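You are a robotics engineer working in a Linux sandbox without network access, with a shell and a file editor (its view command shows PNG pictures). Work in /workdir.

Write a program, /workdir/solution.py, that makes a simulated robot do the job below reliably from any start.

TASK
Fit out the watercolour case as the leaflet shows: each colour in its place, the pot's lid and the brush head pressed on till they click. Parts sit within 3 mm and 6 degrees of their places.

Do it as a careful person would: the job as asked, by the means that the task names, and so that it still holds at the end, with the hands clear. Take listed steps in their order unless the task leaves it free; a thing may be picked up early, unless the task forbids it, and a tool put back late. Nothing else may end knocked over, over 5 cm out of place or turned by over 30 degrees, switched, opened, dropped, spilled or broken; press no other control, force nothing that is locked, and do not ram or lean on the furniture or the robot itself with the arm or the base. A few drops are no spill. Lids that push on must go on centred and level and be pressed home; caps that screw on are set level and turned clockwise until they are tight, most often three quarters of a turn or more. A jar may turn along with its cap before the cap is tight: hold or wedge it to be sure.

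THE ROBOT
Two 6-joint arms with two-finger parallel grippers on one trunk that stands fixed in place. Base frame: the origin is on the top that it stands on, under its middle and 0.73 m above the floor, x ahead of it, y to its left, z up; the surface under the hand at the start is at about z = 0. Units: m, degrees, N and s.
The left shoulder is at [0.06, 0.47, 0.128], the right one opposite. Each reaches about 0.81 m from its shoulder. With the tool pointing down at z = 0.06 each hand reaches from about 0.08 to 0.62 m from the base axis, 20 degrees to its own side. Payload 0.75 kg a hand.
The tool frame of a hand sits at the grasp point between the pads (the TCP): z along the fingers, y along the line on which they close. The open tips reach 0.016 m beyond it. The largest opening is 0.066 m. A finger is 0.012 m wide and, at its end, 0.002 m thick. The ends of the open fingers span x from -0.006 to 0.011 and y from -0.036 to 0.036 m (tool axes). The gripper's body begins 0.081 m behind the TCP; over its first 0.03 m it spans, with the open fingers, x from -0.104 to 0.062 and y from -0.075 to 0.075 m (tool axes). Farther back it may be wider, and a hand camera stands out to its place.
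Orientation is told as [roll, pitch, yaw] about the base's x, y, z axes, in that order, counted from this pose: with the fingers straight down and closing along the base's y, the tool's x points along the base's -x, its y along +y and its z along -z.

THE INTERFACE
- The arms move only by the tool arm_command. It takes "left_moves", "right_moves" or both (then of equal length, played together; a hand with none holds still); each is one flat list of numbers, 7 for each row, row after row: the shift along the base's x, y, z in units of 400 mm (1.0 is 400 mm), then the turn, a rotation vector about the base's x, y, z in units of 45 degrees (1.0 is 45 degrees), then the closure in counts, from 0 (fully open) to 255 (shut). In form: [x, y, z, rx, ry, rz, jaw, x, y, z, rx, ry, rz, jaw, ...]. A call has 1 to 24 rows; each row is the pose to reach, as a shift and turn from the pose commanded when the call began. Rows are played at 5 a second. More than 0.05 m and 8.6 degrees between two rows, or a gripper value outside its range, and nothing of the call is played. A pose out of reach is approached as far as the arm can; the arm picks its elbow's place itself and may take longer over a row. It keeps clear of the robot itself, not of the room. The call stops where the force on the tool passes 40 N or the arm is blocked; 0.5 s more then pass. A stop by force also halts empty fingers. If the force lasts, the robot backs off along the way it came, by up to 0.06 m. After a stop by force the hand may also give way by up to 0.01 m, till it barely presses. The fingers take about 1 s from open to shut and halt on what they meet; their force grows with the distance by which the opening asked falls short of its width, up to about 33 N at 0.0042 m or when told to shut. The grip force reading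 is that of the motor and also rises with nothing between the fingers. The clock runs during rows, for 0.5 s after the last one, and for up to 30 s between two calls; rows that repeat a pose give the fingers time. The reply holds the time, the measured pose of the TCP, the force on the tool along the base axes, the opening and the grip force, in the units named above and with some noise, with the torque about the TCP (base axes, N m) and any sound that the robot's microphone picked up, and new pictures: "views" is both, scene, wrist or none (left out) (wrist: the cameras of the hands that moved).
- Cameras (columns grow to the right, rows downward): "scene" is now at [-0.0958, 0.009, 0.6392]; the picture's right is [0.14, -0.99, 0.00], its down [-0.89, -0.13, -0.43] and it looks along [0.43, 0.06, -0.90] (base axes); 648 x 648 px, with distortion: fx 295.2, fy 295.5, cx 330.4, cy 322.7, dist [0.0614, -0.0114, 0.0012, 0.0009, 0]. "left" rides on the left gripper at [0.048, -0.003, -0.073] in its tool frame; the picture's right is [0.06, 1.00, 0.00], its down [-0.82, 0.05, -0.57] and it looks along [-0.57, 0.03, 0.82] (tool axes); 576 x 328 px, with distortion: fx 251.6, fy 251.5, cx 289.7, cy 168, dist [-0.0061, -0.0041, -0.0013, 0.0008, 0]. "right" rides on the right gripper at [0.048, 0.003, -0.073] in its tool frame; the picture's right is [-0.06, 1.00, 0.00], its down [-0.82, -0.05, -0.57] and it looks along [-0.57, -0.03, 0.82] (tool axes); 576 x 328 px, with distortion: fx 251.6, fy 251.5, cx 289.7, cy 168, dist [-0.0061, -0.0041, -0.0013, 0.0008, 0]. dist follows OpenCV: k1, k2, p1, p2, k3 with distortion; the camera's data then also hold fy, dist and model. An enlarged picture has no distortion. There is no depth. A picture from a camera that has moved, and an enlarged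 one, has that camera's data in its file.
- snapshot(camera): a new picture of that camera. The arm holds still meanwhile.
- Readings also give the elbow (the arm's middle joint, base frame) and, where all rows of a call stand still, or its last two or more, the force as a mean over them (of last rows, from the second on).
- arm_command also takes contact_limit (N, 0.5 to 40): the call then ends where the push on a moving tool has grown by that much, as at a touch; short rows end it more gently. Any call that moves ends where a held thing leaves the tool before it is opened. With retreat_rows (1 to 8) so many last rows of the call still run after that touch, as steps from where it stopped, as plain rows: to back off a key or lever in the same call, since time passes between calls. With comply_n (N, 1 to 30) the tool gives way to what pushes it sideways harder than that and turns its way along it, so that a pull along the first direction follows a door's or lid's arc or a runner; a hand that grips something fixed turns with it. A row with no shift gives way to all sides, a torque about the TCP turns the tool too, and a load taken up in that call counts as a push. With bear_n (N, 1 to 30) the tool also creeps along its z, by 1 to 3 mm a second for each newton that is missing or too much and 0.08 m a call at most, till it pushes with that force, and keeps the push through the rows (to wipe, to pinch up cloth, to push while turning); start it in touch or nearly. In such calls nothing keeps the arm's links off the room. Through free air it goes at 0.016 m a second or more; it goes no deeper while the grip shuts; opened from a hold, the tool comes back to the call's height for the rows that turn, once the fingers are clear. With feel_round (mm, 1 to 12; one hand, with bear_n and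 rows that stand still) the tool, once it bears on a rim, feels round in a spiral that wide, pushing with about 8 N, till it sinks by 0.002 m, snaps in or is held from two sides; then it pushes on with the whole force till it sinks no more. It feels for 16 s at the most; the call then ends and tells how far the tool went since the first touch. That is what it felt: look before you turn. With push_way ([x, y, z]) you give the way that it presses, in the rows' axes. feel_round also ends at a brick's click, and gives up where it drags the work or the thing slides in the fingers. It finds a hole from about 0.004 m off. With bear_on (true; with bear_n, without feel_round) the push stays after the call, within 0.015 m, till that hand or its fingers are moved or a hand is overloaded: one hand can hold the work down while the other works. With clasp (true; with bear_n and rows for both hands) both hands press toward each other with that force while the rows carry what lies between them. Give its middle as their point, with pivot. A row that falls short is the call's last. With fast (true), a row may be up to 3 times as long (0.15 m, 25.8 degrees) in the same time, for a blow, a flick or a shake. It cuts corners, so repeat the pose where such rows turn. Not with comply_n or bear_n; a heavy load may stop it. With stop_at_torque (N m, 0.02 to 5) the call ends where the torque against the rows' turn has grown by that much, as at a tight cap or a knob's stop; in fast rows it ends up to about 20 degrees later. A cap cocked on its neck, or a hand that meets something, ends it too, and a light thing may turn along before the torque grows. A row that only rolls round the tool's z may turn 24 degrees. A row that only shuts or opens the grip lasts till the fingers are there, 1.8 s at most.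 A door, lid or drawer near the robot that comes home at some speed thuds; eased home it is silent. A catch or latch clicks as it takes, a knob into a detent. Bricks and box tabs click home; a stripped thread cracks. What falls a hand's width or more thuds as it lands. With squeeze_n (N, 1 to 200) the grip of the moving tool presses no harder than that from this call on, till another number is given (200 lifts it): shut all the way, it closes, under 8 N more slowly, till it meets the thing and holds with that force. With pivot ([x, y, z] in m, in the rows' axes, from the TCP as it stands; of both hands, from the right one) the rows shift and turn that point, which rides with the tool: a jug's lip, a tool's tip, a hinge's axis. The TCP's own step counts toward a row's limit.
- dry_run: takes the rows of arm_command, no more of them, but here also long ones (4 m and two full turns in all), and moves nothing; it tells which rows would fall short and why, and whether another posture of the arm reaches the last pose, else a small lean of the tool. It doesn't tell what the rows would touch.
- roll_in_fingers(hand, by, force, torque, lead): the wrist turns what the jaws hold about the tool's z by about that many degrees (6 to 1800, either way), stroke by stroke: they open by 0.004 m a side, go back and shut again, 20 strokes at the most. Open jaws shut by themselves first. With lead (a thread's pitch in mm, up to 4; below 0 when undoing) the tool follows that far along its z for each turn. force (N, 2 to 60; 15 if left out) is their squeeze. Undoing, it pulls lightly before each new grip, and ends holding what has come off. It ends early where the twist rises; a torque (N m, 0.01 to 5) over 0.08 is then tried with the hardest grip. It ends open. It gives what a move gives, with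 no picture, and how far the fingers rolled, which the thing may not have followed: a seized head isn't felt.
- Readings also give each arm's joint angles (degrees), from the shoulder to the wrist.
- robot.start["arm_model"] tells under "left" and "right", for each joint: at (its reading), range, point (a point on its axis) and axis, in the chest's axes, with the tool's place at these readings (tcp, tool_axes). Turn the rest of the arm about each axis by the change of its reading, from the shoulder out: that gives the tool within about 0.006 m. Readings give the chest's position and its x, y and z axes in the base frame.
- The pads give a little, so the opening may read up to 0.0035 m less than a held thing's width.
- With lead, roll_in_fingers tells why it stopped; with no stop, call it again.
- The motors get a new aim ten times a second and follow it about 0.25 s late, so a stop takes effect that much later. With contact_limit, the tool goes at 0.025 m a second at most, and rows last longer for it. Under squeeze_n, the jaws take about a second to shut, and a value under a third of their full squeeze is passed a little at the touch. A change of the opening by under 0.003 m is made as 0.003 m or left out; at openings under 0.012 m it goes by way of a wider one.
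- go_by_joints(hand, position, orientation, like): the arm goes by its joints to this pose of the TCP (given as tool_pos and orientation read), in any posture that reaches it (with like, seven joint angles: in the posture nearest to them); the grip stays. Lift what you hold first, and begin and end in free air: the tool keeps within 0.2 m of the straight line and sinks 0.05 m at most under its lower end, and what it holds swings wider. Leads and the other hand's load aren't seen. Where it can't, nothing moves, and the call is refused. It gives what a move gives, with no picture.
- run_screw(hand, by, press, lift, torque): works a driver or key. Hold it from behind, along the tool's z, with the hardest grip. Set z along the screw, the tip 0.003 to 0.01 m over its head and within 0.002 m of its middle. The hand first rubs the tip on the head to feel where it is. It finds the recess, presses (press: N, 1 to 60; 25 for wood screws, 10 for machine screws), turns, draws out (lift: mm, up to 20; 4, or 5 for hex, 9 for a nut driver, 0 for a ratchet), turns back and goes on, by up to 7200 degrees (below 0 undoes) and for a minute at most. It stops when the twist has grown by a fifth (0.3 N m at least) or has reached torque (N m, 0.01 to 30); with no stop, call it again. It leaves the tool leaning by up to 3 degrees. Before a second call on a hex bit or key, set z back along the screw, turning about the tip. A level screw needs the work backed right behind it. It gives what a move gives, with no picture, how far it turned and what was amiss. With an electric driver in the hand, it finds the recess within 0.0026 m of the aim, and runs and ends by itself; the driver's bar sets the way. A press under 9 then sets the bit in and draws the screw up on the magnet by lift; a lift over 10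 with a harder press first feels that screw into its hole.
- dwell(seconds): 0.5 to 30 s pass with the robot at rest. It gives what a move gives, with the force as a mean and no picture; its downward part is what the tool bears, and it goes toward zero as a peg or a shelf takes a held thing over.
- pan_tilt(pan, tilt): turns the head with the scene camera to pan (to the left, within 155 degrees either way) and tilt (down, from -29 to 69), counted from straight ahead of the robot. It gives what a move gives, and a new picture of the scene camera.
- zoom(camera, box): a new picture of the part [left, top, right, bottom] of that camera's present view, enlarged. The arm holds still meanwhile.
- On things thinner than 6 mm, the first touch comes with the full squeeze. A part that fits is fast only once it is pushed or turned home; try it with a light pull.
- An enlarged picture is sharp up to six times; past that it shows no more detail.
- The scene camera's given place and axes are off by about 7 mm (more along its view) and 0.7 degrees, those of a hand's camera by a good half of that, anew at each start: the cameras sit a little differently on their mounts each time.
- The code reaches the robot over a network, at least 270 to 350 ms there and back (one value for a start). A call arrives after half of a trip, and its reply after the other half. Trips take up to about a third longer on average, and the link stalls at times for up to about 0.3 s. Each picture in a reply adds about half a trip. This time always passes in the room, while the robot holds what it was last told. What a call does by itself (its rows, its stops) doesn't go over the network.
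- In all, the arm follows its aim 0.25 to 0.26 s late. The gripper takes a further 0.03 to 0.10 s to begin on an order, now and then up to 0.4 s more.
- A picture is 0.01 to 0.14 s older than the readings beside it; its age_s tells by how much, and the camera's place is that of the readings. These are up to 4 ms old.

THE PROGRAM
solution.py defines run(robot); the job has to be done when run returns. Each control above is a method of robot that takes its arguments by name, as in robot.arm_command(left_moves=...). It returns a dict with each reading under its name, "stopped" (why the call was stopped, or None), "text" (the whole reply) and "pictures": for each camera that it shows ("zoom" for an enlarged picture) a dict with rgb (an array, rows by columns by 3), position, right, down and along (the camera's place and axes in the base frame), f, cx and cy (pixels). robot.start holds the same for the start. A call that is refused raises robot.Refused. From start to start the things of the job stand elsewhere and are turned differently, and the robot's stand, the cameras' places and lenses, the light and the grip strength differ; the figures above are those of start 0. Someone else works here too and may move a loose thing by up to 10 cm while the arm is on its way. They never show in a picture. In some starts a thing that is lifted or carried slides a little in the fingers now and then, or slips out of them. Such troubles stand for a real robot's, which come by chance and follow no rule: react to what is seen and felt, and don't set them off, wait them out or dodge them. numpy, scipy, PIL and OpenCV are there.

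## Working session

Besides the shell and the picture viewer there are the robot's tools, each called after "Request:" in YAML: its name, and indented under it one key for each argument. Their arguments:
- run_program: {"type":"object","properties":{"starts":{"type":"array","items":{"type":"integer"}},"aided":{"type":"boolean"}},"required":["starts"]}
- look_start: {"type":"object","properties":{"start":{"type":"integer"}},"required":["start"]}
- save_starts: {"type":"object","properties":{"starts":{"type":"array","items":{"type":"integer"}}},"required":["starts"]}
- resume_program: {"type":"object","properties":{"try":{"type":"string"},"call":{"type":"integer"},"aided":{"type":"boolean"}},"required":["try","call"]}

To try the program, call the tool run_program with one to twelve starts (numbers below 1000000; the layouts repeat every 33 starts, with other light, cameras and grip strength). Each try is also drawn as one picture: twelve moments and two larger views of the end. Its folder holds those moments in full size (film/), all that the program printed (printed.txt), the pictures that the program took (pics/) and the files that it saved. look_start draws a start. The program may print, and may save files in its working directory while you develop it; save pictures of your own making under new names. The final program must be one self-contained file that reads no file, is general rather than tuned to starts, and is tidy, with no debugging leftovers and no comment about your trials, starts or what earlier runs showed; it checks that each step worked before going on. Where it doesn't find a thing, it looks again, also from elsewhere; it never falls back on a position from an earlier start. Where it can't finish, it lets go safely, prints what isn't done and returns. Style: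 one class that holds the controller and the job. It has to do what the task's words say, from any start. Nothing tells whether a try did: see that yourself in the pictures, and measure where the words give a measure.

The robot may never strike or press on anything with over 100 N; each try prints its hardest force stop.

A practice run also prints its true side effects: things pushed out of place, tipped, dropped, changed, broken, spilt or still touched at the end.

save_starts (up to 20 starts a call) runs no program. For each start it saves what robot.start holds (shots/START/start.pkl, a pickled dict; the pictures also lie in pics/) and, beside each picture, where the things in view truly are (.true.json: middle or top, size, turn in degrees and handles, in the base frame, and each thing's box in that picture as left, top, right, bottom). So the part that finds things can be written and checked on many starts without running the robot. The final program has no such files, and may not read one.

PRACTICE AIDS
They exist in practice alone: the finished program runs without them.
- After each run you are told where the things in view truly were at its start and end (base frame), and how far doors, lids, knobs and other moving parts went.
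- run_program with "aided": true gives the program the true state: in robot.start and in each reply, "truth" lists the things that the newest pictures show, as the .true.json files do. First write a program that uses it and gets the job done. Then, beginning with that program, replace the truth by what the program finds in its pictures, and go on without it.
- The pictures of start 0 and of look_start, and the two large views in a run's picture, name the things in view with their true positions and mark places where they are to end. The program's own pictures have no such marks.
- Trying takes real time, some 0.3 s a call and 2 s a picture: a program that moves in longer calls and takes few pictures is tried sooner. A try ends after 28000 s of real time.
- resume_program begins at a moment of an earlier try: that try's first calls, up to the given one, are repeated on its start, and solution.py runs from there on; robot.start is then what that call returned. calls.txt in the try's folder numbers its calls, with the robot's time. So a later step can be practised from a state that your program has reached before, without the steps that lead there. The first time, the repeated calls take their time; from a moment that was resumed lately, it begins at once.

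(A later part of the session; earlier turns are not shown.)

```bash
cd /workdir; cat src/a_geom.py src/b_shapes.py
```

```text
"""Fits out the watercolour case with two arms, a scene camera and two hand cameras.

Every part has an edge model that is searched for and fitted in enlarged pictures. Cameras and
arms are calibrated on the case. A part is measured just before it is gripped, again in the hand
together with its place, and once more after it is let go. Lengths are in mm, angles in radians.
"""
from types import SimpleNamespace

import cv2
import numpy as np
from numpy.lib.stride_tricks import sliding_window_view
from scipy.optimize import least_squares, linear_sum_assignment
from scipy.spatial.transform import Rotation

DEG = np.pi / 180
X, Y, Z = np.eye(3)


# ---------------------------------------------------------------- rigid motions

def unit(v):
    return v / (np.linalg.norm(v, axis=-1, keepdims=True) + 1e-12)


def rigid(rotation=np.eye(3), place=np.zeros(3)):
    """Poses (4 x 4) from rotation matrices and places; leading axes broadcast."""
    lead = np.broadcast_shapes(np.shape(rotation)[:-2], np.shape(place)[:-1])
    pose = np.zeros(lead + (4, 4))
    pose[..., :3, :3], pose[..., :3, 3], pose[..., 3, 3] = rotation, place, 1
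    return pose


def shift(place):
    return rigid(place=place)


def turn(axis, angle=1.0):
    """Poses turned by the rotation vectors axis * angle."""
    vector = np.asarray(axis, float) * np.asarray(angle, float)[..., None]
    matrices = Rotation.from_rotvec(vector.reshape(-1, 3)).as_matrix()
    return rigid(matrices.reshape(vector.shape + (3,)))


def inverse(pose):
    back = np.swapaxes(pose[..., :3, :3], -1, -2)
    return rigid(back, -(back @ pose[..., :3, 3:])[..., 0])


def spin(pose, vectors):
    return vectors @ np.swapaxes(pose[..., :3, :3], -1, -2)


def carry(pose, points):
    return spin(pose, points) + pose[..., None, :3, 3]


def nudged(pose, step):
    """The pose shifted by step[:3] and turned about its own origin by step[3:], in outer axes."""
    return rigid(turn(step[3:])[:3, :3] @ pose[:3, :3], pose[:3, 3] + step[:3])


def gap(pose, base):
    """The step that nudges base into pose."""
    rotation = Rotation.from_matrix(pose[:3, :3] @ base[:3, :3].T)
    return np.r_[pose[:3, 3] - base[:3, 3], rotation.as_rotvec()]


def angle_between(a, b):
    return np.arccos(np.clip((unit(a) * unit(b)).sum(-1), -1, 1))


def lies_flat(pose):
    """Whether one of the pose's axes is upright."""
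    return np.abs(pose[..., 2, :3]).max(-1) > np.cos(2 * DEG)


def levelled(pose, axis=None):
    """The pose turned the shortest way till one of its axes, by default the nearest, is upright."""
    if axis is None:
        nearest = np.abs(pose[2, :3]).argmax()
        axis = np.eye(3)[nearest] * np.sign(pose[2, nearest])
    up = spin(pose, axis)
    return nudged(pose, np.r_[0, 0, 0, unit(np.cross(up, Z) + 1e-9 * X) * angle_between(up, Z)])


def all_pairs(first, second):
    """Every pose of first followed by every pose of second."""
    return (first.reshape(-1, 1, 4, 4) @ second.reshape(1, -1, 4, 4)).reshape(-1, 4, 4)


def grid(*axes):
    return np.stack(np.meshgrid(*axes, indexing="ij"), -1).reshape(-1, len(axes)).astype(float)


# ---------------------------------------------------------------- arm kinematics

def arm_links(model, chest):
    """Link sizes and joint ranges from the robot's arm model, for joints about z, y, y, z, y, z."""
    moving = [0, 1, 3, 4, 5, 6]
    points, axes = 1000 * np.array(model["point"])[moving], np.array(model["axis"])[moving]
    fore = points[4] - points[2]
    hand = 1000 * np.array(model["tcp"]) - points[4]
    signs = np.sign([axes[0, 2], 1, 1, axes[3] @ fore, 1, axes[5] @ hand])
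    upper = points[2] - points[1]
    pitch = DEG * model["at"][1]
    upper_lean = np.arcsin(upper @ np.cross(axes[1], Z) / np.linalg.norm(upper)) - pitch
    return SimpleNamespace(
        shoulder=1000 * np.array(chest) + points[1], upper=np.linalg.norm(upper),
        upper_lean=upper_lean, fore=np.linalg.norm(fore), hand=np.linalg.norm(hand),
        limits=np.sort(DEG * np.array(model["range"])[moving] * signs[:, None]))


def forward(links, q):
    """Tool poses for joint angles q (..., 6)."""
    q = np.moveaxis(np.asarray(q, float), -1, 0)
    waist = turn(Z, q[0])
    upper, fore = waist @ turn(Y, q[1] + links.upper_lean), waist @ turn(Y, q[1] + q[2])
    tool = fore @ turn(Z, q[3]) @ turn(Y, q[4]) @ turn(Z, q[5])
    tool[..., :3, 3] = (links.shoulder + links.upper * upper[..., :3, 2]
                        + links.fore * fore[..., :3, 2] + links.hand * tool[..., :3, 2])
    return tool


def backward(links, tool):
    """Joint angles with the elbow up and the wrist bent down; out of reach the arm is straight."""
    x, y, z = np.moveaxis(tool[..., :3, 3] - links.hand * tool[..., :3, 2] - links.shoulder, -1, 0)
    waist, out = np.arctan2(y, x), np.hypot(x, y)
    span, slope = np.hypot(out, z), np.arctan2(out, z)
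    a, b = links.upper, links.fore
    upper = slope - np.arccos(np.clip((a * a + span ** 2 - b * b) / (2 * a * span), -1, 1))
    fore = slope + np.arccos(np.clip((b * b + span ** 2 - a * a) / (2 * b * span), -1, 1))
    w = turn(Y, -fore) @ turn(Z, -waist) @ tool
    shoulder = upper - links.upper_lean
    return np.stack([waist, shoulder, fore - shoulder, np.arctan2(w[..., 1, 2], w[..., 0, 2]),
                     np.arccos(np.clip(w[..., 2, 2], -1, 1)),
                     np.arctan2(w[..., 2, 1], -w[..., 2, 0])], -1)


def lead(q, heading):
    """How far the aims must lie ahead of the soft joints: for weight, and for friction."""
    upper, fore = np.sin(q[1]), np.sin(q[1] + q[2])
    sag = np.array([0, 1.05 * upper + 0.78 * fore, 0.6 * fore, 0, 0, 0])
    friction = np.array([0.27, 0.27 + 0.36 * abs(sag[1]), 0.42, 0.11, 0.11, 0.33])
    return DEG * (friction * heading - sag)


def thrifty_step(slopes, error):
    """A joint step against a weighted error; as every move scatters, it moves few joints."""
    slopes[:3, 5] = 0
    choices = slopes * grid(*[(0, 1)] * 6)[1:, None]
    steps = np.linalg.pinv(choices, 1e-9) @ error
    scatter = choices * DEG * np.array([0.09, 0.12, 0.16, 0.08, 0.1, 0.12])
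    return steps[np.argmin(((steps @ slopes.T - error) ** 2).sum(1) + (scatter ** 2).sum((1, 2)))]


# ---------------------------------------------------------------- edge models
# A row of an edge table: point, direction, the normals of the two faces that meet there, radius
# of rounding, side and slope (for the outline of a round wall), weight, and polarity (1 where
# the inside of a loop is known to be darker).

def edge_rows(points, direction, faces, radius=0, side=0, slope=0, weight=1, polarity=0):
    vectors = [np.broadcast_to(v, points.shape) for v in (points, direction, *faces)]
    numbers = [np.broadcast_to(n, len(points)) for n in (radius, side, slope, weight, polarity)]
    return np.column_stack(vectors + numbers).astype(float)


def meeting_faces(kind, out):
    return {"flat": (Z, Z), "top": (Z, out), "foot": (-Z, out), "floor": (-out, -out)}[kind]


def line(a, b, count, faces=(Z, Z), **traits):
    a, b = np.array(a, float), np.array(b, float)
    along = (np.arange(count) + 0.9) / (count + 0.8)
    return edge_rows(a + along[:, None] * (b - a), unit(b - a), faces, **traits)


def frame(centre, size, counts, kind="flat", **traits):
    """A level rectangle, run through anticlockwise."""
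    corners = centre + np.array([[-1, -1, 0], [1, -1, 0], [1, 1, 0], [-1, 1, 0]]) * [*size, 0] / 2
    return np.vstack([line(corners[i], corners[(i + 1) % 4], counts[i % 2],
                           meeting_faces(kind, out), **traits)
                      for i, out in enumerate((-Y, X, Y, -X))])


def ring(centre, diameter, count, kind="flat", **traits):
    out = turn(Z, (np.arange(count) + 0.5) * 2 * np.pi / count)[:, :3, 0]
    return edge_rows(centre + out * diameter / 2, np.cross(Z, out), meeting_faces(kind, out),
                     **traits)


def cuboid(size, counts, radius=0, foot=0):
    """The edges of a box, rounded by radius; at the foot, shade hides that much more of it."""
    x, y, z = np.array(size) - 2 * radius
    uprights = [line((a * x / 2, b * y / 2, radius), (a * x / 2, b * y / 2, radius + z), counts[2],
                     (a * X, b * Y), radius=radius) for a in (1, -1) for b in (1, -1)]
    return np.vstack([frame((radius + z) * Z, (x, y), counts, "top", radius=radius),
                      frame((radius + foot) * Z, (x, y), counts, "foot", radius=radius), *uprights])


def wall(profile, count):
    """Both outlines of a round wall with this profile of (height, diameter) pairs."""
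    rows, along = [], (np.arange(count) + 0.7) / (count + 0.4)
    for (z0, d0), (z1, d1) in zip(profile, profile[1:]):
        rows += [edge_rows(np.outer(z0 + along * (z1 - z0), Z), Z, (Z, Z), side=side,
                           radius=(d0 + along * (d1 - d0)) / 2, slope=(d1 - d0) / (z1 - z0) / 2)
                 for side in (1, -1)]
    return np.vstack(rows)


def pocket(centre, size, depth, counts):
    """Rim and floor of a rectangular hollow or, if size is one number, of a round one."""
    loop = ring if np.isscalar(size) else frame
    return np.vstack([loop(np.array(centre, float), size, counts),
                      loop(centre - depth * Z, size, counts, "floor", weight=0.7)])


def outline(edges, eye):
    """Points, directions and weights (0 if unseen) of the edges for eyes in the model's frame."""
    point, direction, face_a, face_b = (edges[:, i:i + 3] for i in (0, 3, 6, 9))
    radius, side, slope, weight = edges[:, 12:16].T
    sight = eye[..., None, :] - point
    ray = unit(sight)
    facing_a, facing_b = (ray * face_a).sum(-1), (ray * face_b).sum(-1)
    crease = np.minimum(facing_a, facing_b) > 0
    middle, grazing = unit(face_a + face_b), unit(np.cross(direction, ray))
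    grazing *= np.sign((grazing * middle).sum(-1))[..., None]
    out = np.where(crease[..., None], middle, grazing)
    slant = np.where(crease, np.minimum(1, 3 * np.minimum(facing_a, facing_b)), 1)
    seen = (weight * slant * np.linalg.norm(np.cross(direction, ray), axis=-1)
            * (np.maximum(facing_a, facing_b) > 0) * np.where(crease & (radius > 0), 0.2, 1))
    direction = np.broadcast_to(direction, out.shape).copy()
    k = side != 0
    if k.any():
        level = sight[..., k, :] * [1, 1, 0]
        cos = (slope[k] * sight[..., k, 2] + radius[k]) / (np.linalg.norm(level, axis=-1) + 1e-9)
        cos = np.clip(cos, -1, 1)[..., None]
        out[..., k, :] = unit(level) * cos + np.cross(Z, unit(level)) * side[k, None] * np.sqrt(1 - cos ** 2)
        direction[..., k, :] = Z + slope[k, None] * out[..., k, :]
        seen[..., k] = weight[k] * (np.abs(cos[..., 0]) < 0.9)
    return point + radius[:, None] * out, direction, seen


def patch(centre, u, v, colour):
    """A row of a skin table: a face's middle, its half sides, and its colour (white is 1)."""
    return np.r_[centre, u, v, np.broadcast_to(colour, 3)]


def box_skin(size, inset, colour, top_colour):
    half, rows = np.array(size) / 2, []
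    for i, sign in grid(range(3), (1, -1)).astype(int):
        u, v = (np.eye(3)[(i + k) % 3] * (half - inset) for k in (1, 2))
        rows.append(patch(half[2] * Z + sign * np.eye(3)[i] * half, u, sign * v,
                          top_colour if i == 2 and sign > 0 else colour))
    return rows


def round_skin(low, high, diameter, colour):
    return [patch((low + high) / 2 * Z + out * diameter / 2, np.cross(Z, out) * diameter / 16,
                  (high - low) / 2 * Z, colour)
            for out in turn(Z, np.arange(12) * np.pi / 6)[:, :3, 0]]


def shape(name, size, edges, skin=np.zeros((0, 12)), is_round=False, leans=((0, 1),), grip=0,
          sure=0.6, squeeze=200):
    """A model whose origin is the middle of its bounding box; its tables start from its foot.

    leans lists the ways it is looked for: (degrees off upright, number of directions). It is
    gripped on its axis, grip above its middle, and counts as found from a score of sure on.
    """
    edges, skin, half = np.vstack(edges), np.array(skin, float), np.array(size) / 2
    edges[:, 2] -= half[2]
    skin[:, 2] -= half[2]
    hull = grid(*[np.linspace(-1, 1, 3 + int(h / 4)) for h in half])
    hull = hull[np.abs(hull).max(1) == 1]
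    if is_round:
        hull[:, :2] = unit(hull[:, :2]) * np.abs(hull[:, :2]).max(1, keepdims=True)
    return SimpleNamespace(name=name, half=half, edges=edges, skin=skin, hull=hull * half,
                           is_round=is_round, leans=leans, grip=grip, sure=sure, squeeze=squeeze)


def attitudes(model, cell):
    """Turned poses to look for a model in, so close together that one fits within about a cell."""
    steps = int(np.pi * np.linalg.norm(model.half[:2 + model.is_round]) / cell / 1.9) + 1
    poses = []
    for degrees, count in model.leans:
        leaning = turn(turn(Z, np.arange(count) * np.pi / count)[:, :3, 0], DEG * degrees)
        yaws = 2 * steps if 0 < degrees < 180 else 1 if model.is_round else steps
        poses.append(all_pairs(turn(Z, np.arange(yaws) * np.pi / steps), leaning))
    return np.concatenate(poses)


PAINTS = {"yellow": (0.95, 0.80, 0.12), "orange": (0.94, 0.45, 0.14), "red": (0.81, 0.21, 0.19),
          "pink": (0.92, 0.46, 0.65), "purple": (0.41, 0.24, 0.59), "blue": (0.17, 0.29, 0.70),
          "teal": (0.14, 0.60, 0.60), "green": (0.23, 0.55, 0.20), "beige": (0.85, 0.71, 0.52),
          "brown": (0.41, 0.25, 0.17), "grey": (0.55, 0.57, 0.60), "black": (0.18, 0.19, 0.19)}
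ANY_PAINT, WOOD, SLATE = -1, np.array([0.55, 0.39, 0.295]), np.array([0.41, 0.47, 0.49])
CELL_PITCH, CELL_DEPTH = 26.0, 4.5

BOARD = shape("board", (320, 820, 12), [frame(12 * Z, (320, 820), (10, 24))])
LEAFLET = shape("leaflet", (305, 424, 100), [
    frame(100 * Z, (305, 424), (14, 20)), frame((-100.7, -128.7, 100), (69, 100), (12, 16))])
CASE = shape("case", (189.8, 271.5, 22), [
    cuboid((189.8, 271.5, 22), (20, 28, 1)),
    pocket((60.8, 38.2, 22), (40, 168.6), 4.2, (6, 22)),
    pocket((0.7, 38.2, 22), (40, 168.6), 4.2, (6, 22)),
    pocket((-57.7, 88.5, 22), 51.6, 6.2, 28),
    pocket((-57.8, 12.1, 22), (34.2, 52.3), 7, (6, 9)),
    pocket((52.7, -92.5, 22), 43.1, 11.5, 28),
    ring((-42.6, -92.6, 22), 12.6, 14),
    frame((-77.6, -85.6, 22), (14.3, 50.5), (3, 8))])
PAN = shape("pan", (20, 31, 14), [
    cuboid((20, 31, 13.4), (6, 9, 4), radius=1.2, foot=0.4),
    frame(13.8 * Z, (17.8, 28.7), (6, 9), polarity=1)],
    box_skin((20, 31, 14), 2.4, 1.08, ANY_PAINT),
    leans=((0, 1), (16, 4), (32, 6), (48, 6), (68, 4), (90, 2), (120, 2), (180, 1)), grip=0.5)
CARRIER = shape("carrier", (166, 38, 12), [
    cuboid((166, 38, 12), (28, 8, 2)),
    *[pocket(((i - 2.5) * CELL_PITCH, 0, 12), (21.6, 32.8), CELL_DEPTH, (3, 4)) for i in range(6)]],
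    leans=((0, 1), (4.5, 2), (9, 4), (14, 4), (22, 1)), grip=0.5)
DISH = shape("dish", (50, 50, 18), [
    ring(18 * Z, 50, 32, "top"), pocket((0, 0, 18), 43.9, 14, 32), ring(0 * Z, 50, 32, "foot"),
    wall([(0, 50), (18, 50)], 3)],
    [patch(4 * Z, 8 * X, 8 * Y, 0.95), *round_skin(3, 15, 50, 1)],
    True, ((0, 1), (12, 1), (24, 1), (36, 1)))
BLOCK = shape("block", (50, 32, 22), [cuboid((50, 32, 22), (12, 8, 5), radius=3.1)],
              box_skin((50, 32, 22), 4, (0.6, 0.8, 0.92), (0.5, 0.75, 0.92)),
              leans=((0, 1), (14, 4), (28, 6), (42, 4), (90, 2)), sure=0.48, squeeze=4)
POT = shape("pot", (42, 42, 47.5), [
    ring(47.5 * Z, 35, 28, "top"), ring(47.5 * Z, 31, 28, polarity=1),
    ring(2 * Z, 38, 28, "foot", radius=2), wall([(3, 42), (33, 42)], 8)],
    round_skin(5, 30, 42, 1),
    True, ((0, 1), (10, 1), (20, 1), (30, 1), (40, 1), (75, 1), (90, 1), (105, 1)))
LID = shape("lid", (41, 41, 12), [
    ring(11 * Z, 39, 36, "top", radius=1), ring(0 * Z, 41, 36, "foot"),
    wall([(0, 41), (11, 41)], 3)],
    [patch(12 * Z, 12.5 * X, 12.5 * Y, (0.37, 0.53, 0.86))],
    True, ((0, 1), (14, 1), (28, 1), (42, 1)), grip=-2, sure=0.5)
HANDLE = shape("handle", (12, 12, 81), [
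    wall([(0, 12), (70, 12)], 16), ring(70 * Z, 12, 14, "top"), ring(0 * Z, 12, 12, "foot"),
    wall([(71, 6), (80, 6)], 3), ring(81 * Z, 3.8, 6, "top")],
    round_skin(18, 66, 11, (0.75, 0.56, 0.12)), True, ((0, 1), (5, 1), (72, 1), (90, 1), (108, 1)), grip=3, sure=0.45)
HEAD = shape("head", (12, 12, 57.6), [
    wall([(0, 12), (17.6, 12), (32.7, 7.7)], 5), ring(0 * Z, 12, 24, "foot"),
    ring(32.5 * Z, 7.8, 12, "foot"), wall([(32.7, 7.7), (38.7, 8.4), (44.7, 7), (50.7, 4.4), (57.6, 0.6)], 2)],
    [*round_skin(3, 24, 10, 0.2), *round_skin(36, 48, 6, (0.66, 0.47, 0.35))],
    True, ((0, 1), (90, 1)), grip=-21)
STAND = shape("stand", (40, 40, 15.5), [cuboid((40, 40, 15.5), (8, 8, 2)), ring(15.5 * Z, 14, 12)],
              [patch(15.5 * Z + 14 * out, 3 * out, 17 * np.cross(Z, out), (0.88, 0.75, 0.55))
               for out in (X, Y, -X, -Y)], sure=0.42)

PARTS = STAND, HEAD, HANDLE, POT, LID, DISH, BLOCK, CARRIER, PAN


def places_in(case):
    """The places in the leaflet's order: a part sinks by depth into the seat on its base, with some play."""
    def place(name, model, base, x, y, depth, play, yaw=0, snaps=False, paint=None):
        top = (base.shape.half[2] + model.half[2] - depth) * Z
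        return SimpleNamespace(name=name, shape=model, base=base, depth=depth, play=play, snaps=snaps,
                               paint=paint, thing=None, clicked=False, tries=0,
                               seat=shift(top + [x, y, 0]) @ turn(Z, DEG * yaw))

    root = SimpleNamespace(shape=CASE, thing=case)
    carriers = [place(row + " carrier", CARRIER, root, x, 38.2, 4.2, 1.1, 90)
                for row, x in (("far", 60.8), ("near", 0.7))]
    pans = [place(name, PAN, carriers[i // 6], (2.5 - i % 6) * CELL_PITCH, 0, CELL_DEPTH, 0.8, paint=i)
            for i, name in enumerate(PAINTS)]
    pot = place("pot", POT, root, 52.7, -92.5, 11.5, 0.55)
    handle = place("brush handle", HANDLE, root, -42.6, -92.6, 16.4, 0.3)
    return [*carriers, *pans, place("dish", DISH, root, -57.7, 88.5, 6.2, 0.8),
            place("block", BLOCK, root, -57.8, 12.1, 6.5, 1.1, 90), pot,
            place("lid", LID, pot, 0, 0, 8.4, 0.6, snaps=True), handle,
            place("brush head", HEAD, handle, 0, 0, 11, 0.4, snaps=True)]
```

```bash
cd /workdir; cat src/c_vision.py src/d_gripper.py
```

```text
# ---------------------------------------------------------------- pictures

def camera_pose(picture):
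    axes = np.column_stack([picture["right"], picture["down"], picture["along"]])
    return rigid(Rotation.from_matrix(axes).as_matrix(), 1000 * np.array(picture["position"]))


def make_view(picture, pose):
    rgb = np.asarray(picture["rgb"], np.float32)
    return SimpleNamespace(rgb=rgb, smooth=cv2.GaussianBlur(rgb, (0, 0), 0.7), pose=pose,
                           f=picture["f"], centre=np.array([picture["cx"], picture["cy"]]),
                           free=np.ones(rgb.shape[:2], np.uint8), white=None, shade=0)


def project(view, points):
    local = (points - view.pose[:3, 3]) @ view.pose[:3, :3]
    return view.f * local[..., :2] / np.maximum(local[..., 2:], 1) + view.centre


def sample(image, pixels):
    flat = pixels.reshape(-1, 2).astype(np.float32)
    padded = np.resize(flat, (len(flat) // 256 + 1, 256, 2))
    values = cv2.remap(image, padded, None, cv2.INTER_LINEAR, borderMode=cv2.BORDER_REPLICATE)
    return values.reshape(-1, 3)[:len(flat)].reshape(pixels.shape[:-1] + (3,))


def in_sight(view, pixels):
    height, width = view.free.shape
    column, row = np.moveaxis(np.clip(pixels, 0, [width - 1, height - 1]).astype(int), -1, 0)
    inside = (column > 2) & (row > 2) & (column < width - 3) & (row < height - 3)
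    return inside & (view.free[row, column] > 0)


def covered(points, eye, things):
    """Which points lie in or behind any of these things."""
    hidden = np.zeros(points.shape[:-1], bool)
    for thing in things:
        to_thing, half = inverse(thing.pose), thing.shape.half + [0.4, 0.4, -0.3]
        start = spin(to_thing, points) + to_thing[:3, 3]
        way = spin(to_thing, eye - points) + 1e-9
        ends = (-half - start) / way, (half - start) / way
        enter, leave = np.minimum(*ends).max(-1), np.maximum(*ends).min(-1)
        if thing.shape.is_round:
            nearest = -(start * way)[..., :2].sum(-1) / (way[..., :2] ** 2).sum(-1)
            closest = start + way * np.clip(nearest, np.maximum(enter, 0), leave)[..., None]
            leave = np.where(np.hypot(closest[..., 0], closest[..., 1]) < half[0], leave, -1)
        hidden |= np.maximum(enter, 0) < np.minimum(leave, 1)
    return hidden


def visible_edges(view, thing, others):
    """World points, pixels, picture normals, weights and polarities of the edges in sight."""
    eye = view.pose[:3, 3]
    points, directions, weights = outline(thing.shape.edges, (inverse(thing.pose) @ view.pose)[:3, 3])
    points, directions = carry(thing.pose, points), spin(thing.pose, directions)
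    pixels = project(view, points)
    tangents = unit(project(view, points + 0.1 * directions) - pixels)
    keep = (weights > 0) & in_sight(view, pixels)
    keep[keep] = ~covered(points[keep], eye, [other for other in others if other is not thing])
    normals = tangents[:, ::-1] * [-1, 1]
    return SimpleNamespace(points=points[keep], pixels=pixels[keep], normals=normals[keep],
                           weights=weights[keep], polarity=thing.shape.edges[keep, 16],
                           rows=keep, share=weights[keep].sum() / max(weights.sum(), 1e-9))


def seek_edges(view, edges, reach):
    """Offset along its normal (pixels) and strength of the picture's edge nearest to each point."""
    steps = np.arange(-reach - 2, reach + 3)
    normals = edges.normals[:, None, None]
    patch = (edges.pixels[:, None, None] + normals * steps[:, None, None]
             + normals[..., ::-1] * [1, -1] * np.array([-2, -0.7, 0.7, 2])[:, None])
    profile = sample(view.smooth, patch).mean(2)
    change = (profile[:, 2:] - profile[:, :-2]) / 2
    strength = np.sqrt((change ** 2).mean(2))
    before, here, after = strength[:, :-2], strength[:, 1:-1], strength[:, 2:]
    peak = (here >= before) & (here > after)
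    merit = peak * here / (here + 3) * np.exp(-0.5 * (steps[2:-2] / (0.6 * reach)) ** 2)
    merit *= np.where(change[:, 1:-1].sum(2) * edges.polarity[:, None] < 0, 0.3, 1)
    best = np.arange(len(merit)), merit.argmax(1)
    bend = np.minimum(before[best] - 2 * here[best] + after[best], -1e-6)
    offset = steps[2:-2][best[1]] + np.clip(0.5 * (before[best] - after[best]) / bend, -0.5, 0.5)
    return offset, here[best] * peak[best]


def pixels_per_mm(view, place):
    return view.f / max((place - view.pose[:3, 3]) @ view.pose[:3, 2], 1)


def leeway(lengths, degrees, axes=np.eye(4)):
    """Weights of a pose's prior, from the expected errors along and about the given axes."""
    spread = np.r_[np.broadcast_to(lengths, 3), DEG * np.broadcast_to(degrees, 3)]
    return np.kron(np.eye(2), axes[:3, :3].T) / spread[:, None]


def fit(view, priors, others=(), camera=None, reaches=(4, 3, 2, 2)):
    """Moves things, and the camera if it has a prior, till their edges lie on the picture's.

    priors is a list of (thing, leeway); a thing whose leeway is None stays. Each thing gets
    .match, the share of its visible edges that were found, and .share, the share in sight.
    Returns the summed weight of the edges found.
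    """
    things = [thing for thing, _ in priors]
    loose = [(item, prior, item.pose) for item, prior in [*priors, (view, camera)]
             if prior is not None]
    for reach in reaches:
        slopes, offsets, weights = [], [], []
        for thing in things:
            edges = visible_edges(view, thing, others)
            offset, strength = seek_edges(view, edges, reach)
            local = (edges.points - view.pose[:3, 3]) @ view.pose[:3, :3]
            pull = np.column_stack([edges.normals, -(edges.normals * local[:, :2]).sum(1) / local[:, 2]])
            pull = spin(view.pose, pull * view.f / local[:, 2:])
            slopes.append(np.hstack([
                np.hstack([pull, np.cross(edges.points - item.pose[:3, 3], pull)])
                * ((item is thing) - (item is view)) for item, _, _ in loose]))
            offsets.append(offset)
            weights.append(edges.weights * strength ** 2 / (strength ** 2 + 2))
        slopes, offsets, weights = np.vstack(slopes), np.hstack(offsets), np.hstack(weights)
        held = np.zeros((slopes.shape[1],) * 2)
        for i, (_, prior, _) in enumerate(loose):
            held[6 * i:6 * i + 6, 6 * i:6 * i + 6] = prior.T @ prior
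        drift = np.hstack([gap(item.pose, start) for item, _, start in loose])
        step = np.zeros(len(drift))
        for scale in (0.5 * reach, 0.3 * reach, 0.2 * reach, 0.2 * reach):
            robust = slopes.T * weights / (1 + ((offsets - slopes @ step) / scale) ** 2)
            step = np.linalg.solve(robust @ slopes + held, robust @ offsets - held @ drift)
        for i, (item, _, _) in enumerate(loose):
            item.pose = nudged(item.pose, step[6 * i:6 * i + 6])
    evidence = 0
    for thing in things:
        edges = visible_edges(view, thing, others)
        tolerance = 0.6 + 0.12 * pixels_per_mm(view, thing.pose[:3, 3])
        offset, strength = seek_edges(view, edges, 2)
        found = np.exp(-0.5 * (offset / tolerance) ** 2) * np.sqrt(strength ** 2 / (strength ** 2 + 9))
        dx, dy = (edges.pixels - project(view, thing.pose[:3, 3])).T
        sector = (np.arctan2(dy, dx) * 4 / np.pi + 4).astype(int)
        totals, hits = (np.bincount(sector, edges.weights * part) + 1e-9 for part in (1, found))
        all_round = np.exp(totals @ np.log(0.04 + 0.96 * hits / totals) / (totals.sum() + 1e-9))
        thing.match = all_round * totals.sum() / (totals.sum() + 0.06 * thing.shape.edges[:, 15].sum())
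        thing.share = edges.share
        evidence += hits.sum()
    return evidence


def fit_best(view, item, starts, priors, others=(), camera=None):
    """Fits with an item (a thing or the view) at each of several starts, and keeps the best."""
    items = [view] + [thing for thing, _ in priors]
    prior = next(prior for other, prior in [*priors, (view, camera)] if other is item)
    expected, poses, results = item.pose, [other.pose for other in items], []
    for start in starts:
        for other, pose in zip(items, poses):
            other.pose = start if other is item else pose
        evidence = fit(view, priors, others, camera, (5, 4, 3, 2, 2))
        surprise = np.log1p(np.sum((prior @ gap(item.pose, expected)) ** 2) / 4)
        results.append((evidence - 3 * surprise, [dict(vars(other)) for other in items]))
    for other, state in zip(items, max(results, key=lambda result: result[0])[1]):
        vars(other).update(state)


def colour_fit(view, model, poses, others=()):
    """How well (0 to 1) the picture has the model's colours at each pose."""
    eye, skin = view.pose[:3, 3], model.skin
    if not len(skin):
        return np.ones(len(poses))
    spots = skin[:, None, :3] + grid(*[np.linspace(-1, 1, 4)] * 2) @ skin[:, 3:9].reshape(-1, 2, 3)
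    points = carry(poses, spots.reshape(-1, 3)).reshape(-1, *spots.shape)
    normals = spin(poses, np.cross(skin[:, 3:6], skin[:, 6:9]))
    pixels = project(view, points)
    facing = (unit(eye - points) * unit(normals)[:, :, None]).sum(-1)
    weights = ((facing - 0.2).clip(0) * np.linalg.norm(normals, axis=-1, keepdims=True)
               * in_sight(view, pixels) * ~covered(points, eye, others))
    painted = skin[:, 9:] == ANY_PAINT
    paints = np.array(list(PAINTS.values()))[:len(PAINTS) if painted.any() else 1]
    colours = np.where(painted, paints[:, None], skin[:, 9:])[:, None, :, None]
    seen = sample(view.smooth, pixels) / view.white
    level = (seen * unit(colours)).sum(-1)
    hue_error = np.sqrt(((seen ** 2).sum(-1) - level ** 2).clip(0)) / (0.05 + 0.06 * level)
    upness, full = unit(normals)[..., 2:].clip(0), np.linalg.norm(colours, axis=-1)
    mean = (level * weights).sum(-1, keepdims=True) / (weights.sum(-1, keepdims=True) + 1e-9)
    mean = np.clip(mean, (0.25 + 0.45 * upness ** 2) * (1 - view.shade) * full, 1.4 * full)
    evenness = np.maximum(upness, painted[:, :1]) * (1 - 2 * view.shade)
    level_error = (level - mean) / (0.04 + mean * (0.3 - 0.22 * evenness))
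    agreement = 1 / (1 + (hue_error ** 2 + level_error ** 2) ** 2 / 4)
    shares = weights / (weights.sum((1, 2), keepdims=True) + 1e-3)
    telling = (5 * shares[:, painted[:, 0]].sum((1, 2)) + ~painted.any() + view.shade).clip(0, 1)
    return (0.78 + 0.22 * telling) * (agreement * shares).sum((2, 3)).max(0)


def paint_misfits(view, pan, others):
    """How much worse than the best each paint fits a pan: on its top (row 0) or its underside (row 1)."""
    eye, place = view.pose[:3, 3], pan.pose[:3, 3]
    facing = unit(eye - place) @ pan.pose[:3, 2]
    side = 1 if facing > 0 else -1
    points = carry(pan.pose, grid(np.linspace(-6, 6, 5), np.linspace(-11, 11, 7), [7 * side]))
    pixels, upness = project(view, points), max(side * pan.pose[2, 2], 0)
    shown = in_sight(view, pixels) & ~covered(points, eye, [o for o in others if o is not pan])
    if shown.sum() < 6 or abs(facing) < max(0.25, 0.5 / pixels_per_mm(view, place)):
        return np.zeros((2, len(PAINTS)))
    tint = np.median(sample(view.smooth, pixels[shown]), 0) / view.white + 1e-3
    sheens = np.array([0, 0.02 + 0.15 * view.shade])[:, None, None]
    paints = (0.55 + 0.5 * upness) * np.array([*PAINTS.values(), (1, 1, 1)]) + sheens
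    hue_error = (tint / tint.sum() - paints / paints.sum(2, keepdims=True)) / 0.03
    level_error = np.log(tint.sum() / paints.sum(2)) / (0.5 - 0.25 * upness + 0.3 * view.shade)
    *painted, bare = np.log1p((hue_error ** 2).sum(2) + level_error ** 2).min(0)
    return np.array([painted, [bare] * len(painted)])[::side] - min(*painted, bare)


def turn_over(pan):
    """Takes the other broad face of a pan for its top."""
    pan.pose, pan.paints = pan.pose @ turn(X, np.pi), pan.paints[::-1]


def edge_maps(view, plane, cells, cell):
    """Edge strength (0 to 1) in eight directions on a square grid of a plane, 2 * cells + 1 wide."""
    fine = max(1, round(cell * pixels_per_mm(view, plane[:3, 3]) / 1.2))
    pitch, width = cell / fine, 2 * cells * fine + 1
    on_plane = np.array([[pitch, 0, -cells * cell], [0, pitch, -cells * cell], [0, 0, 0], [0, 0, 1]])
    lens = np.array([[view.f, 0, view.centre[0]], [0, view.f, view.centre[1]], [0, 0, 1]])
    warp = lens @ (inverse(view.pose) @ plane @ on_plane)[:3]
    image, free = (cv2.warpPerspective(source, warp, (width, width),
                                       flags=cv2.INTER_LINEAR | cv2.WARP_INVERSE_MAP)
                   for source in (view.smooth, view.free))
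    free = cv2.erode(free, np.ones((5, 5), np.uint8))
    dx, dy = cv2.Sobel(image, -1, 1, 0, scale=1 / 8), cv2.Sobel(image, -1, 0, 1, scale=1 / 8)
    mean = np.full((1, 3), 1 / 3, np.float32)
    xx, xy, yy = (cv2.blur(cv2.transform(a, mean), (3, 3)) for a in (dx * dx, dx * dy, dy * dy))
    maps = []
    for angle in np.arange(8) * np.pi / 8:
        cos, sin = float(np.cos(angle)), float(np.sin(angle))
        along = np.maximum(xx * cos ** 2 + 2 * xy * cos * sin + yy * sin ** 2, 0)
        clear = np.maximum(np.sqrt(np.maximum(xx + yy - along, 0)) - 1.3 * np.sqrt(along), 0)
        strength = np.where(free > 0, clear / (clear + 1.5), np.float32(0.2))
        maps.append(cv2.GaussianBlur(strength, (0, 0), 0.45 * fine)[::fine, ::fine])
    return np.array(maps)


def search(view, edges, poses, plane, extent, cell, count=48):
    """Slides each pose within a plane, by up to extent either way, and scores its edges.

    Returns the best score at each shift, the number of the pose that has it, and the shifts.
    """
    points, directions, weights = outline(edges, (inverse(poses) @ view.pose)[:, :3, 3])
    points, directions = carry(poses, points), spin(poses, directions)
    total = np.cumsum(weights + 1e-9, axis=1)
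    marks = (np.arange(count) + 0.5) / count * total[:, -1:]
    chosen = np.arange(len(poses))[:, None], (total[:, None] < marks[..., None]).sum(2)
    source = (inverse(plane) @ view.pose)[:3, 3]
    spots = []
    for p in points[chosen], points[chosen] + 0.1 * directions[chosen]:
        ray = carry(inverse(plane), p) - source
        spots.append((source - ray * source[2] / ray[..., 2:])[..., :2] / cell)
    tangent = spots[1] - spots[0]
    sector = np.round(np.arctan2(tangent[..., 1], tangent[..., 0]) * 8 / np.pi).astype(int) % 8
    spot, slide = np.clip(np.round(spots[0]), -250, 250).astype(int), int(np.ceil(extent / cell))
    margin = np.abs(spot).max()
    maps = (1000 * edge_maps(view, plane, slide + margin, cell)).astype(np.uint16)
    span = 2 * slide + 1
    windows = sliding_window_view(maps, (span, span), axis=(1, 2))
    scores = np.array([windows[k, s[:, 1] + margin, s[:, 0] + margin].sum(0, dtype=np.uint16)
                       for k, s in zip(sector, spot)])
    steps = cell * np.arange(-slide, slide + 1)
    shifts = steps[None, :, None] * plane[:3, 0] + steps[:, None, None] * plane[:3, 1]
    evidence = total[:, -1] / (total[:, -1] + 0.06 * edges[:, 15].sum())
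    return scores * (evidence / (900 * count)).astype(np.float32)[:, None, None], shifts


def matches(view, thing, extent, turns=((0, 0, 0),), depths=(0,), others=(), count=1):
    """The best poses of a thing when moved across and along the line of sight, and by turns (degrees)."""
    edges = visible_edges(view, thing, others)
    if len(edges.points) < 8:
        return thing.pose[None]
    middle = edges.points.mean(0)
    ray = unit(middle - view.pose[:3, 3])
    across = unit(np.cross(view.pose[:3, 1], ray))
    plane = rigid(np.column_stack([across, np.cross(ray, across), ray]), middle)
    poses = all_pairs(shift(middle + np.outer(depths, ray)), turn(turns, DEG) @ shift(-middle) @ thing.pose)
    cell = max(1.2 / pixels_per_mm(view, middle), extent / 30)
    scores, shifts = search(view, thing.shape.edges[edges.rows], poses, plane, extent, cell, 64)
    best = scores.max(0)
    peaks = np.argwhere(best == cv2.dilate(best, np.ones((5, 5))))
    peaks = peaks[np.argsort(-best[tuple(peaks.T)])[:count]]
    return np.array([shift(shifts[i, j]) @ poses[scores[:, i, j].argmax()] for i, j in peaks])


def best_of(things):
    return max(things, key=lambda thing: thing.score)


def is_likely(thing):
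    return thing.score > thing.shape.sure - 0.16


def apart(thing, other):
    return np.linalg.norm((thing.pose - other.pose)[:3, 3])


# ---------------------------------------------------------------- the gripper
# The tool frame used here lies between the fingertips: z along the fingers, y across them.

TIPS = shift((4.4, 0, 16.1))
DOWN = np.diag([-1.0, 1, -1, 1])
FULL_OPENING = 66.0
TIME_LIMIT = 9000
STIFFNESS = 1000 * np.array([330, 330, 240, 60, 60, 60])
POSTURE = DEG * np.array([[-135, -95, 28, -125, 12, -166], [135, 62, 165, 125, 120, 166]])


def finger_corners(opening, depth):
    """Corners of both fingers' cross-sections this far behind the tips."""
    xs = -5 - 0.36 * min(depth, 55), 5 + 0.194 * depth
    ys = opening / 2 - 0.1 + 0.1 * depth, opening / 2 + 1.5 + 0.45 * min(depth, 65)
    return np.array([[[x, side * y, -depth] for x in xs for y in ys] for side in (1, -1)])


def finger_shape(opening):
    """The fingers' edges that the hand camera sees."""
    edges = []
    for tip, root in zip(finger_corners(opening, 0), finger_corners(opening, 28)):
        edges += [line(tip[0], tip[2], 6, (X, X))]
        edges += [line(tip[i], root[i], 12, (X, X)) for i in (0, 2, 3)]
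    return shape("fingers", (0, 0, 0), edges)


def gripper_points(opening):
    """Points on the fingers, the camera and the body, each with the room it needs (4th column)."""
    sections = np.vstack([finger_corners(opening, depth)
                          for depth in (0, 4, 8, 13, 19, 26, 35, 46, 60, 78)])
    points = np.vstack([
        sections.reshape(-1, 3), (sections[:, :2] + sections[:, 2:]).reshape(-1, 3) / 2,
        grid((30, 44, 58), (-22, 0, 22), [-87]),
        grid(np.linspace(-108, 58, 10), np.linspace(-75, 75, 9), [-97]),
        grid((-108, -25, 58), (-75, 0, 75), (-135, -180)), grid((-45, 45), (-45, 45), [-250])])
    return np.column_stack([points, np.minimum(-0.08 * points[:, 2], 12)])


def room_to_base(links, q):
    """About how much nearer the robot lets a hand come to its own arm's base."""
    spots = carry(forward(links, q) @ TIPS, np.array([[0, 34, -33], [0, -34, -33], [-13, 0, -150]]))
    base = links.shoulder * [1, 1, 0] + 20 * Z
    return (np.linalg.norm(spots - base, axis=-1) - [139, 139, 203]).min(-1)


def grasps(model):
    """Poses of the tool in a model's frame, with the width held and a cost for each.

    Tall things are best held with a lean that lets the hand camera see their side, flat things
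    so that it looks down on them.
    """
    sides = [0] if model.is_round else np.flatnonzero(model.half < FULL_OPENING / 2 - 5)
    found, tallness = [], min(max(model.half[2] / model.half[0] - 0.5, 0) * 2, 4)
    for side, way, angle, short in grid(sides, (1, -1), np.arange(0, 360, 7.5), (0, 2)):
        across = way * np.eye(3)[int(side)]
        towards = spin(turn(across, DEG * angle), -Z if side < 2 else X)
        axes = np.column_stack([np.cross(across, towards), across, towards])
        if way > 0 or not model.is_round:
            found.append((rigid(axes, model.grip * Z - short * towards), 2 * model.half[int(side)],
                          0.4 * short + 1.5 * (model is BLOCK and side == 0)
                          + tallness * np.clip(1 + axes[2, 0] / 0.37, 0, 1.5)
                          + (4 - tallness) * np.clip(-3 * axes[2, 0] - 1, 0, 1)))
    return SimpleNamespace(**dict(zip(("poses", "widths", "costs"), map(np.array, zip(*found)))))


def symmetries(model, step=15):
    return turn(Z, DEG * np.arange(0, 360, step if model.is_round else 180))


def nearest_twin(model, pose, like):
    """Of the poses in which a model looks the same as at pose, the one nearest to like."""
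    twins = pose @ symmetries(model, 0.25)
    return twins[(twins * like)[:, :3, :3].sum((1, 2)).argmax()]


def cocked(place, seat):
    """Poses in which a thing stands on the floor of its seat with one side left on the rim."""
    ways = turn(Z, np.arange(6) * np.pi / 3)[:, :3, 0]
    leans = np.minimum(place.depth / (2 * np.abs(ways) @ place.shape.half), 10 * DEG)
    return seat @ shift(1.5 * ways + min(place.depth / 2, 3.5) * Z) @ turn(np.cross(ways, Z), leans)


def solid(size, pose, is_round=False):
    """An obstacle."""
    return SimpleNamespace(shape=SimpleNamespace(half=np.array(size) / 2, is_round=is_round), pose=pose)


def clearance(poses, points, obstacles):
    """For each pose, the least room that its points have to spare (40 mm at the most)."""
    room = np.full(len(poses), 40.0)
    world = carry(poses, points[:, :3]).astype(np.float32)
    low, high = world.min(1) - 52, world.max(1) + 52
    for obstacle in obstacles:
        place, half = obstacle.pose[:3, 3], obstacle.shape.half
        extent = np.abs(obstacle.pose[:3, :3]) @ half
        near = ((low < place + extent) & (high > place - extent)).all(1)
        local = np.abs((world[near] - place) @ obstacle.pose[:3, :3])
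        if obstacle.shape.is_round:
            local, half = np.dstack([np.hypot(local[..., 0], local[..., 1]), local[..., 2]]), half[1:]
        beyond = local - half
        distance = np.sqrt((beyond.clip(0) ** 2).sum(2)) + np.minimum(beyond.max(2), 0)
        room[near] = np.minimum(room[near], (distance - points[:, 3]).min(1, initial=40))
    return room
```

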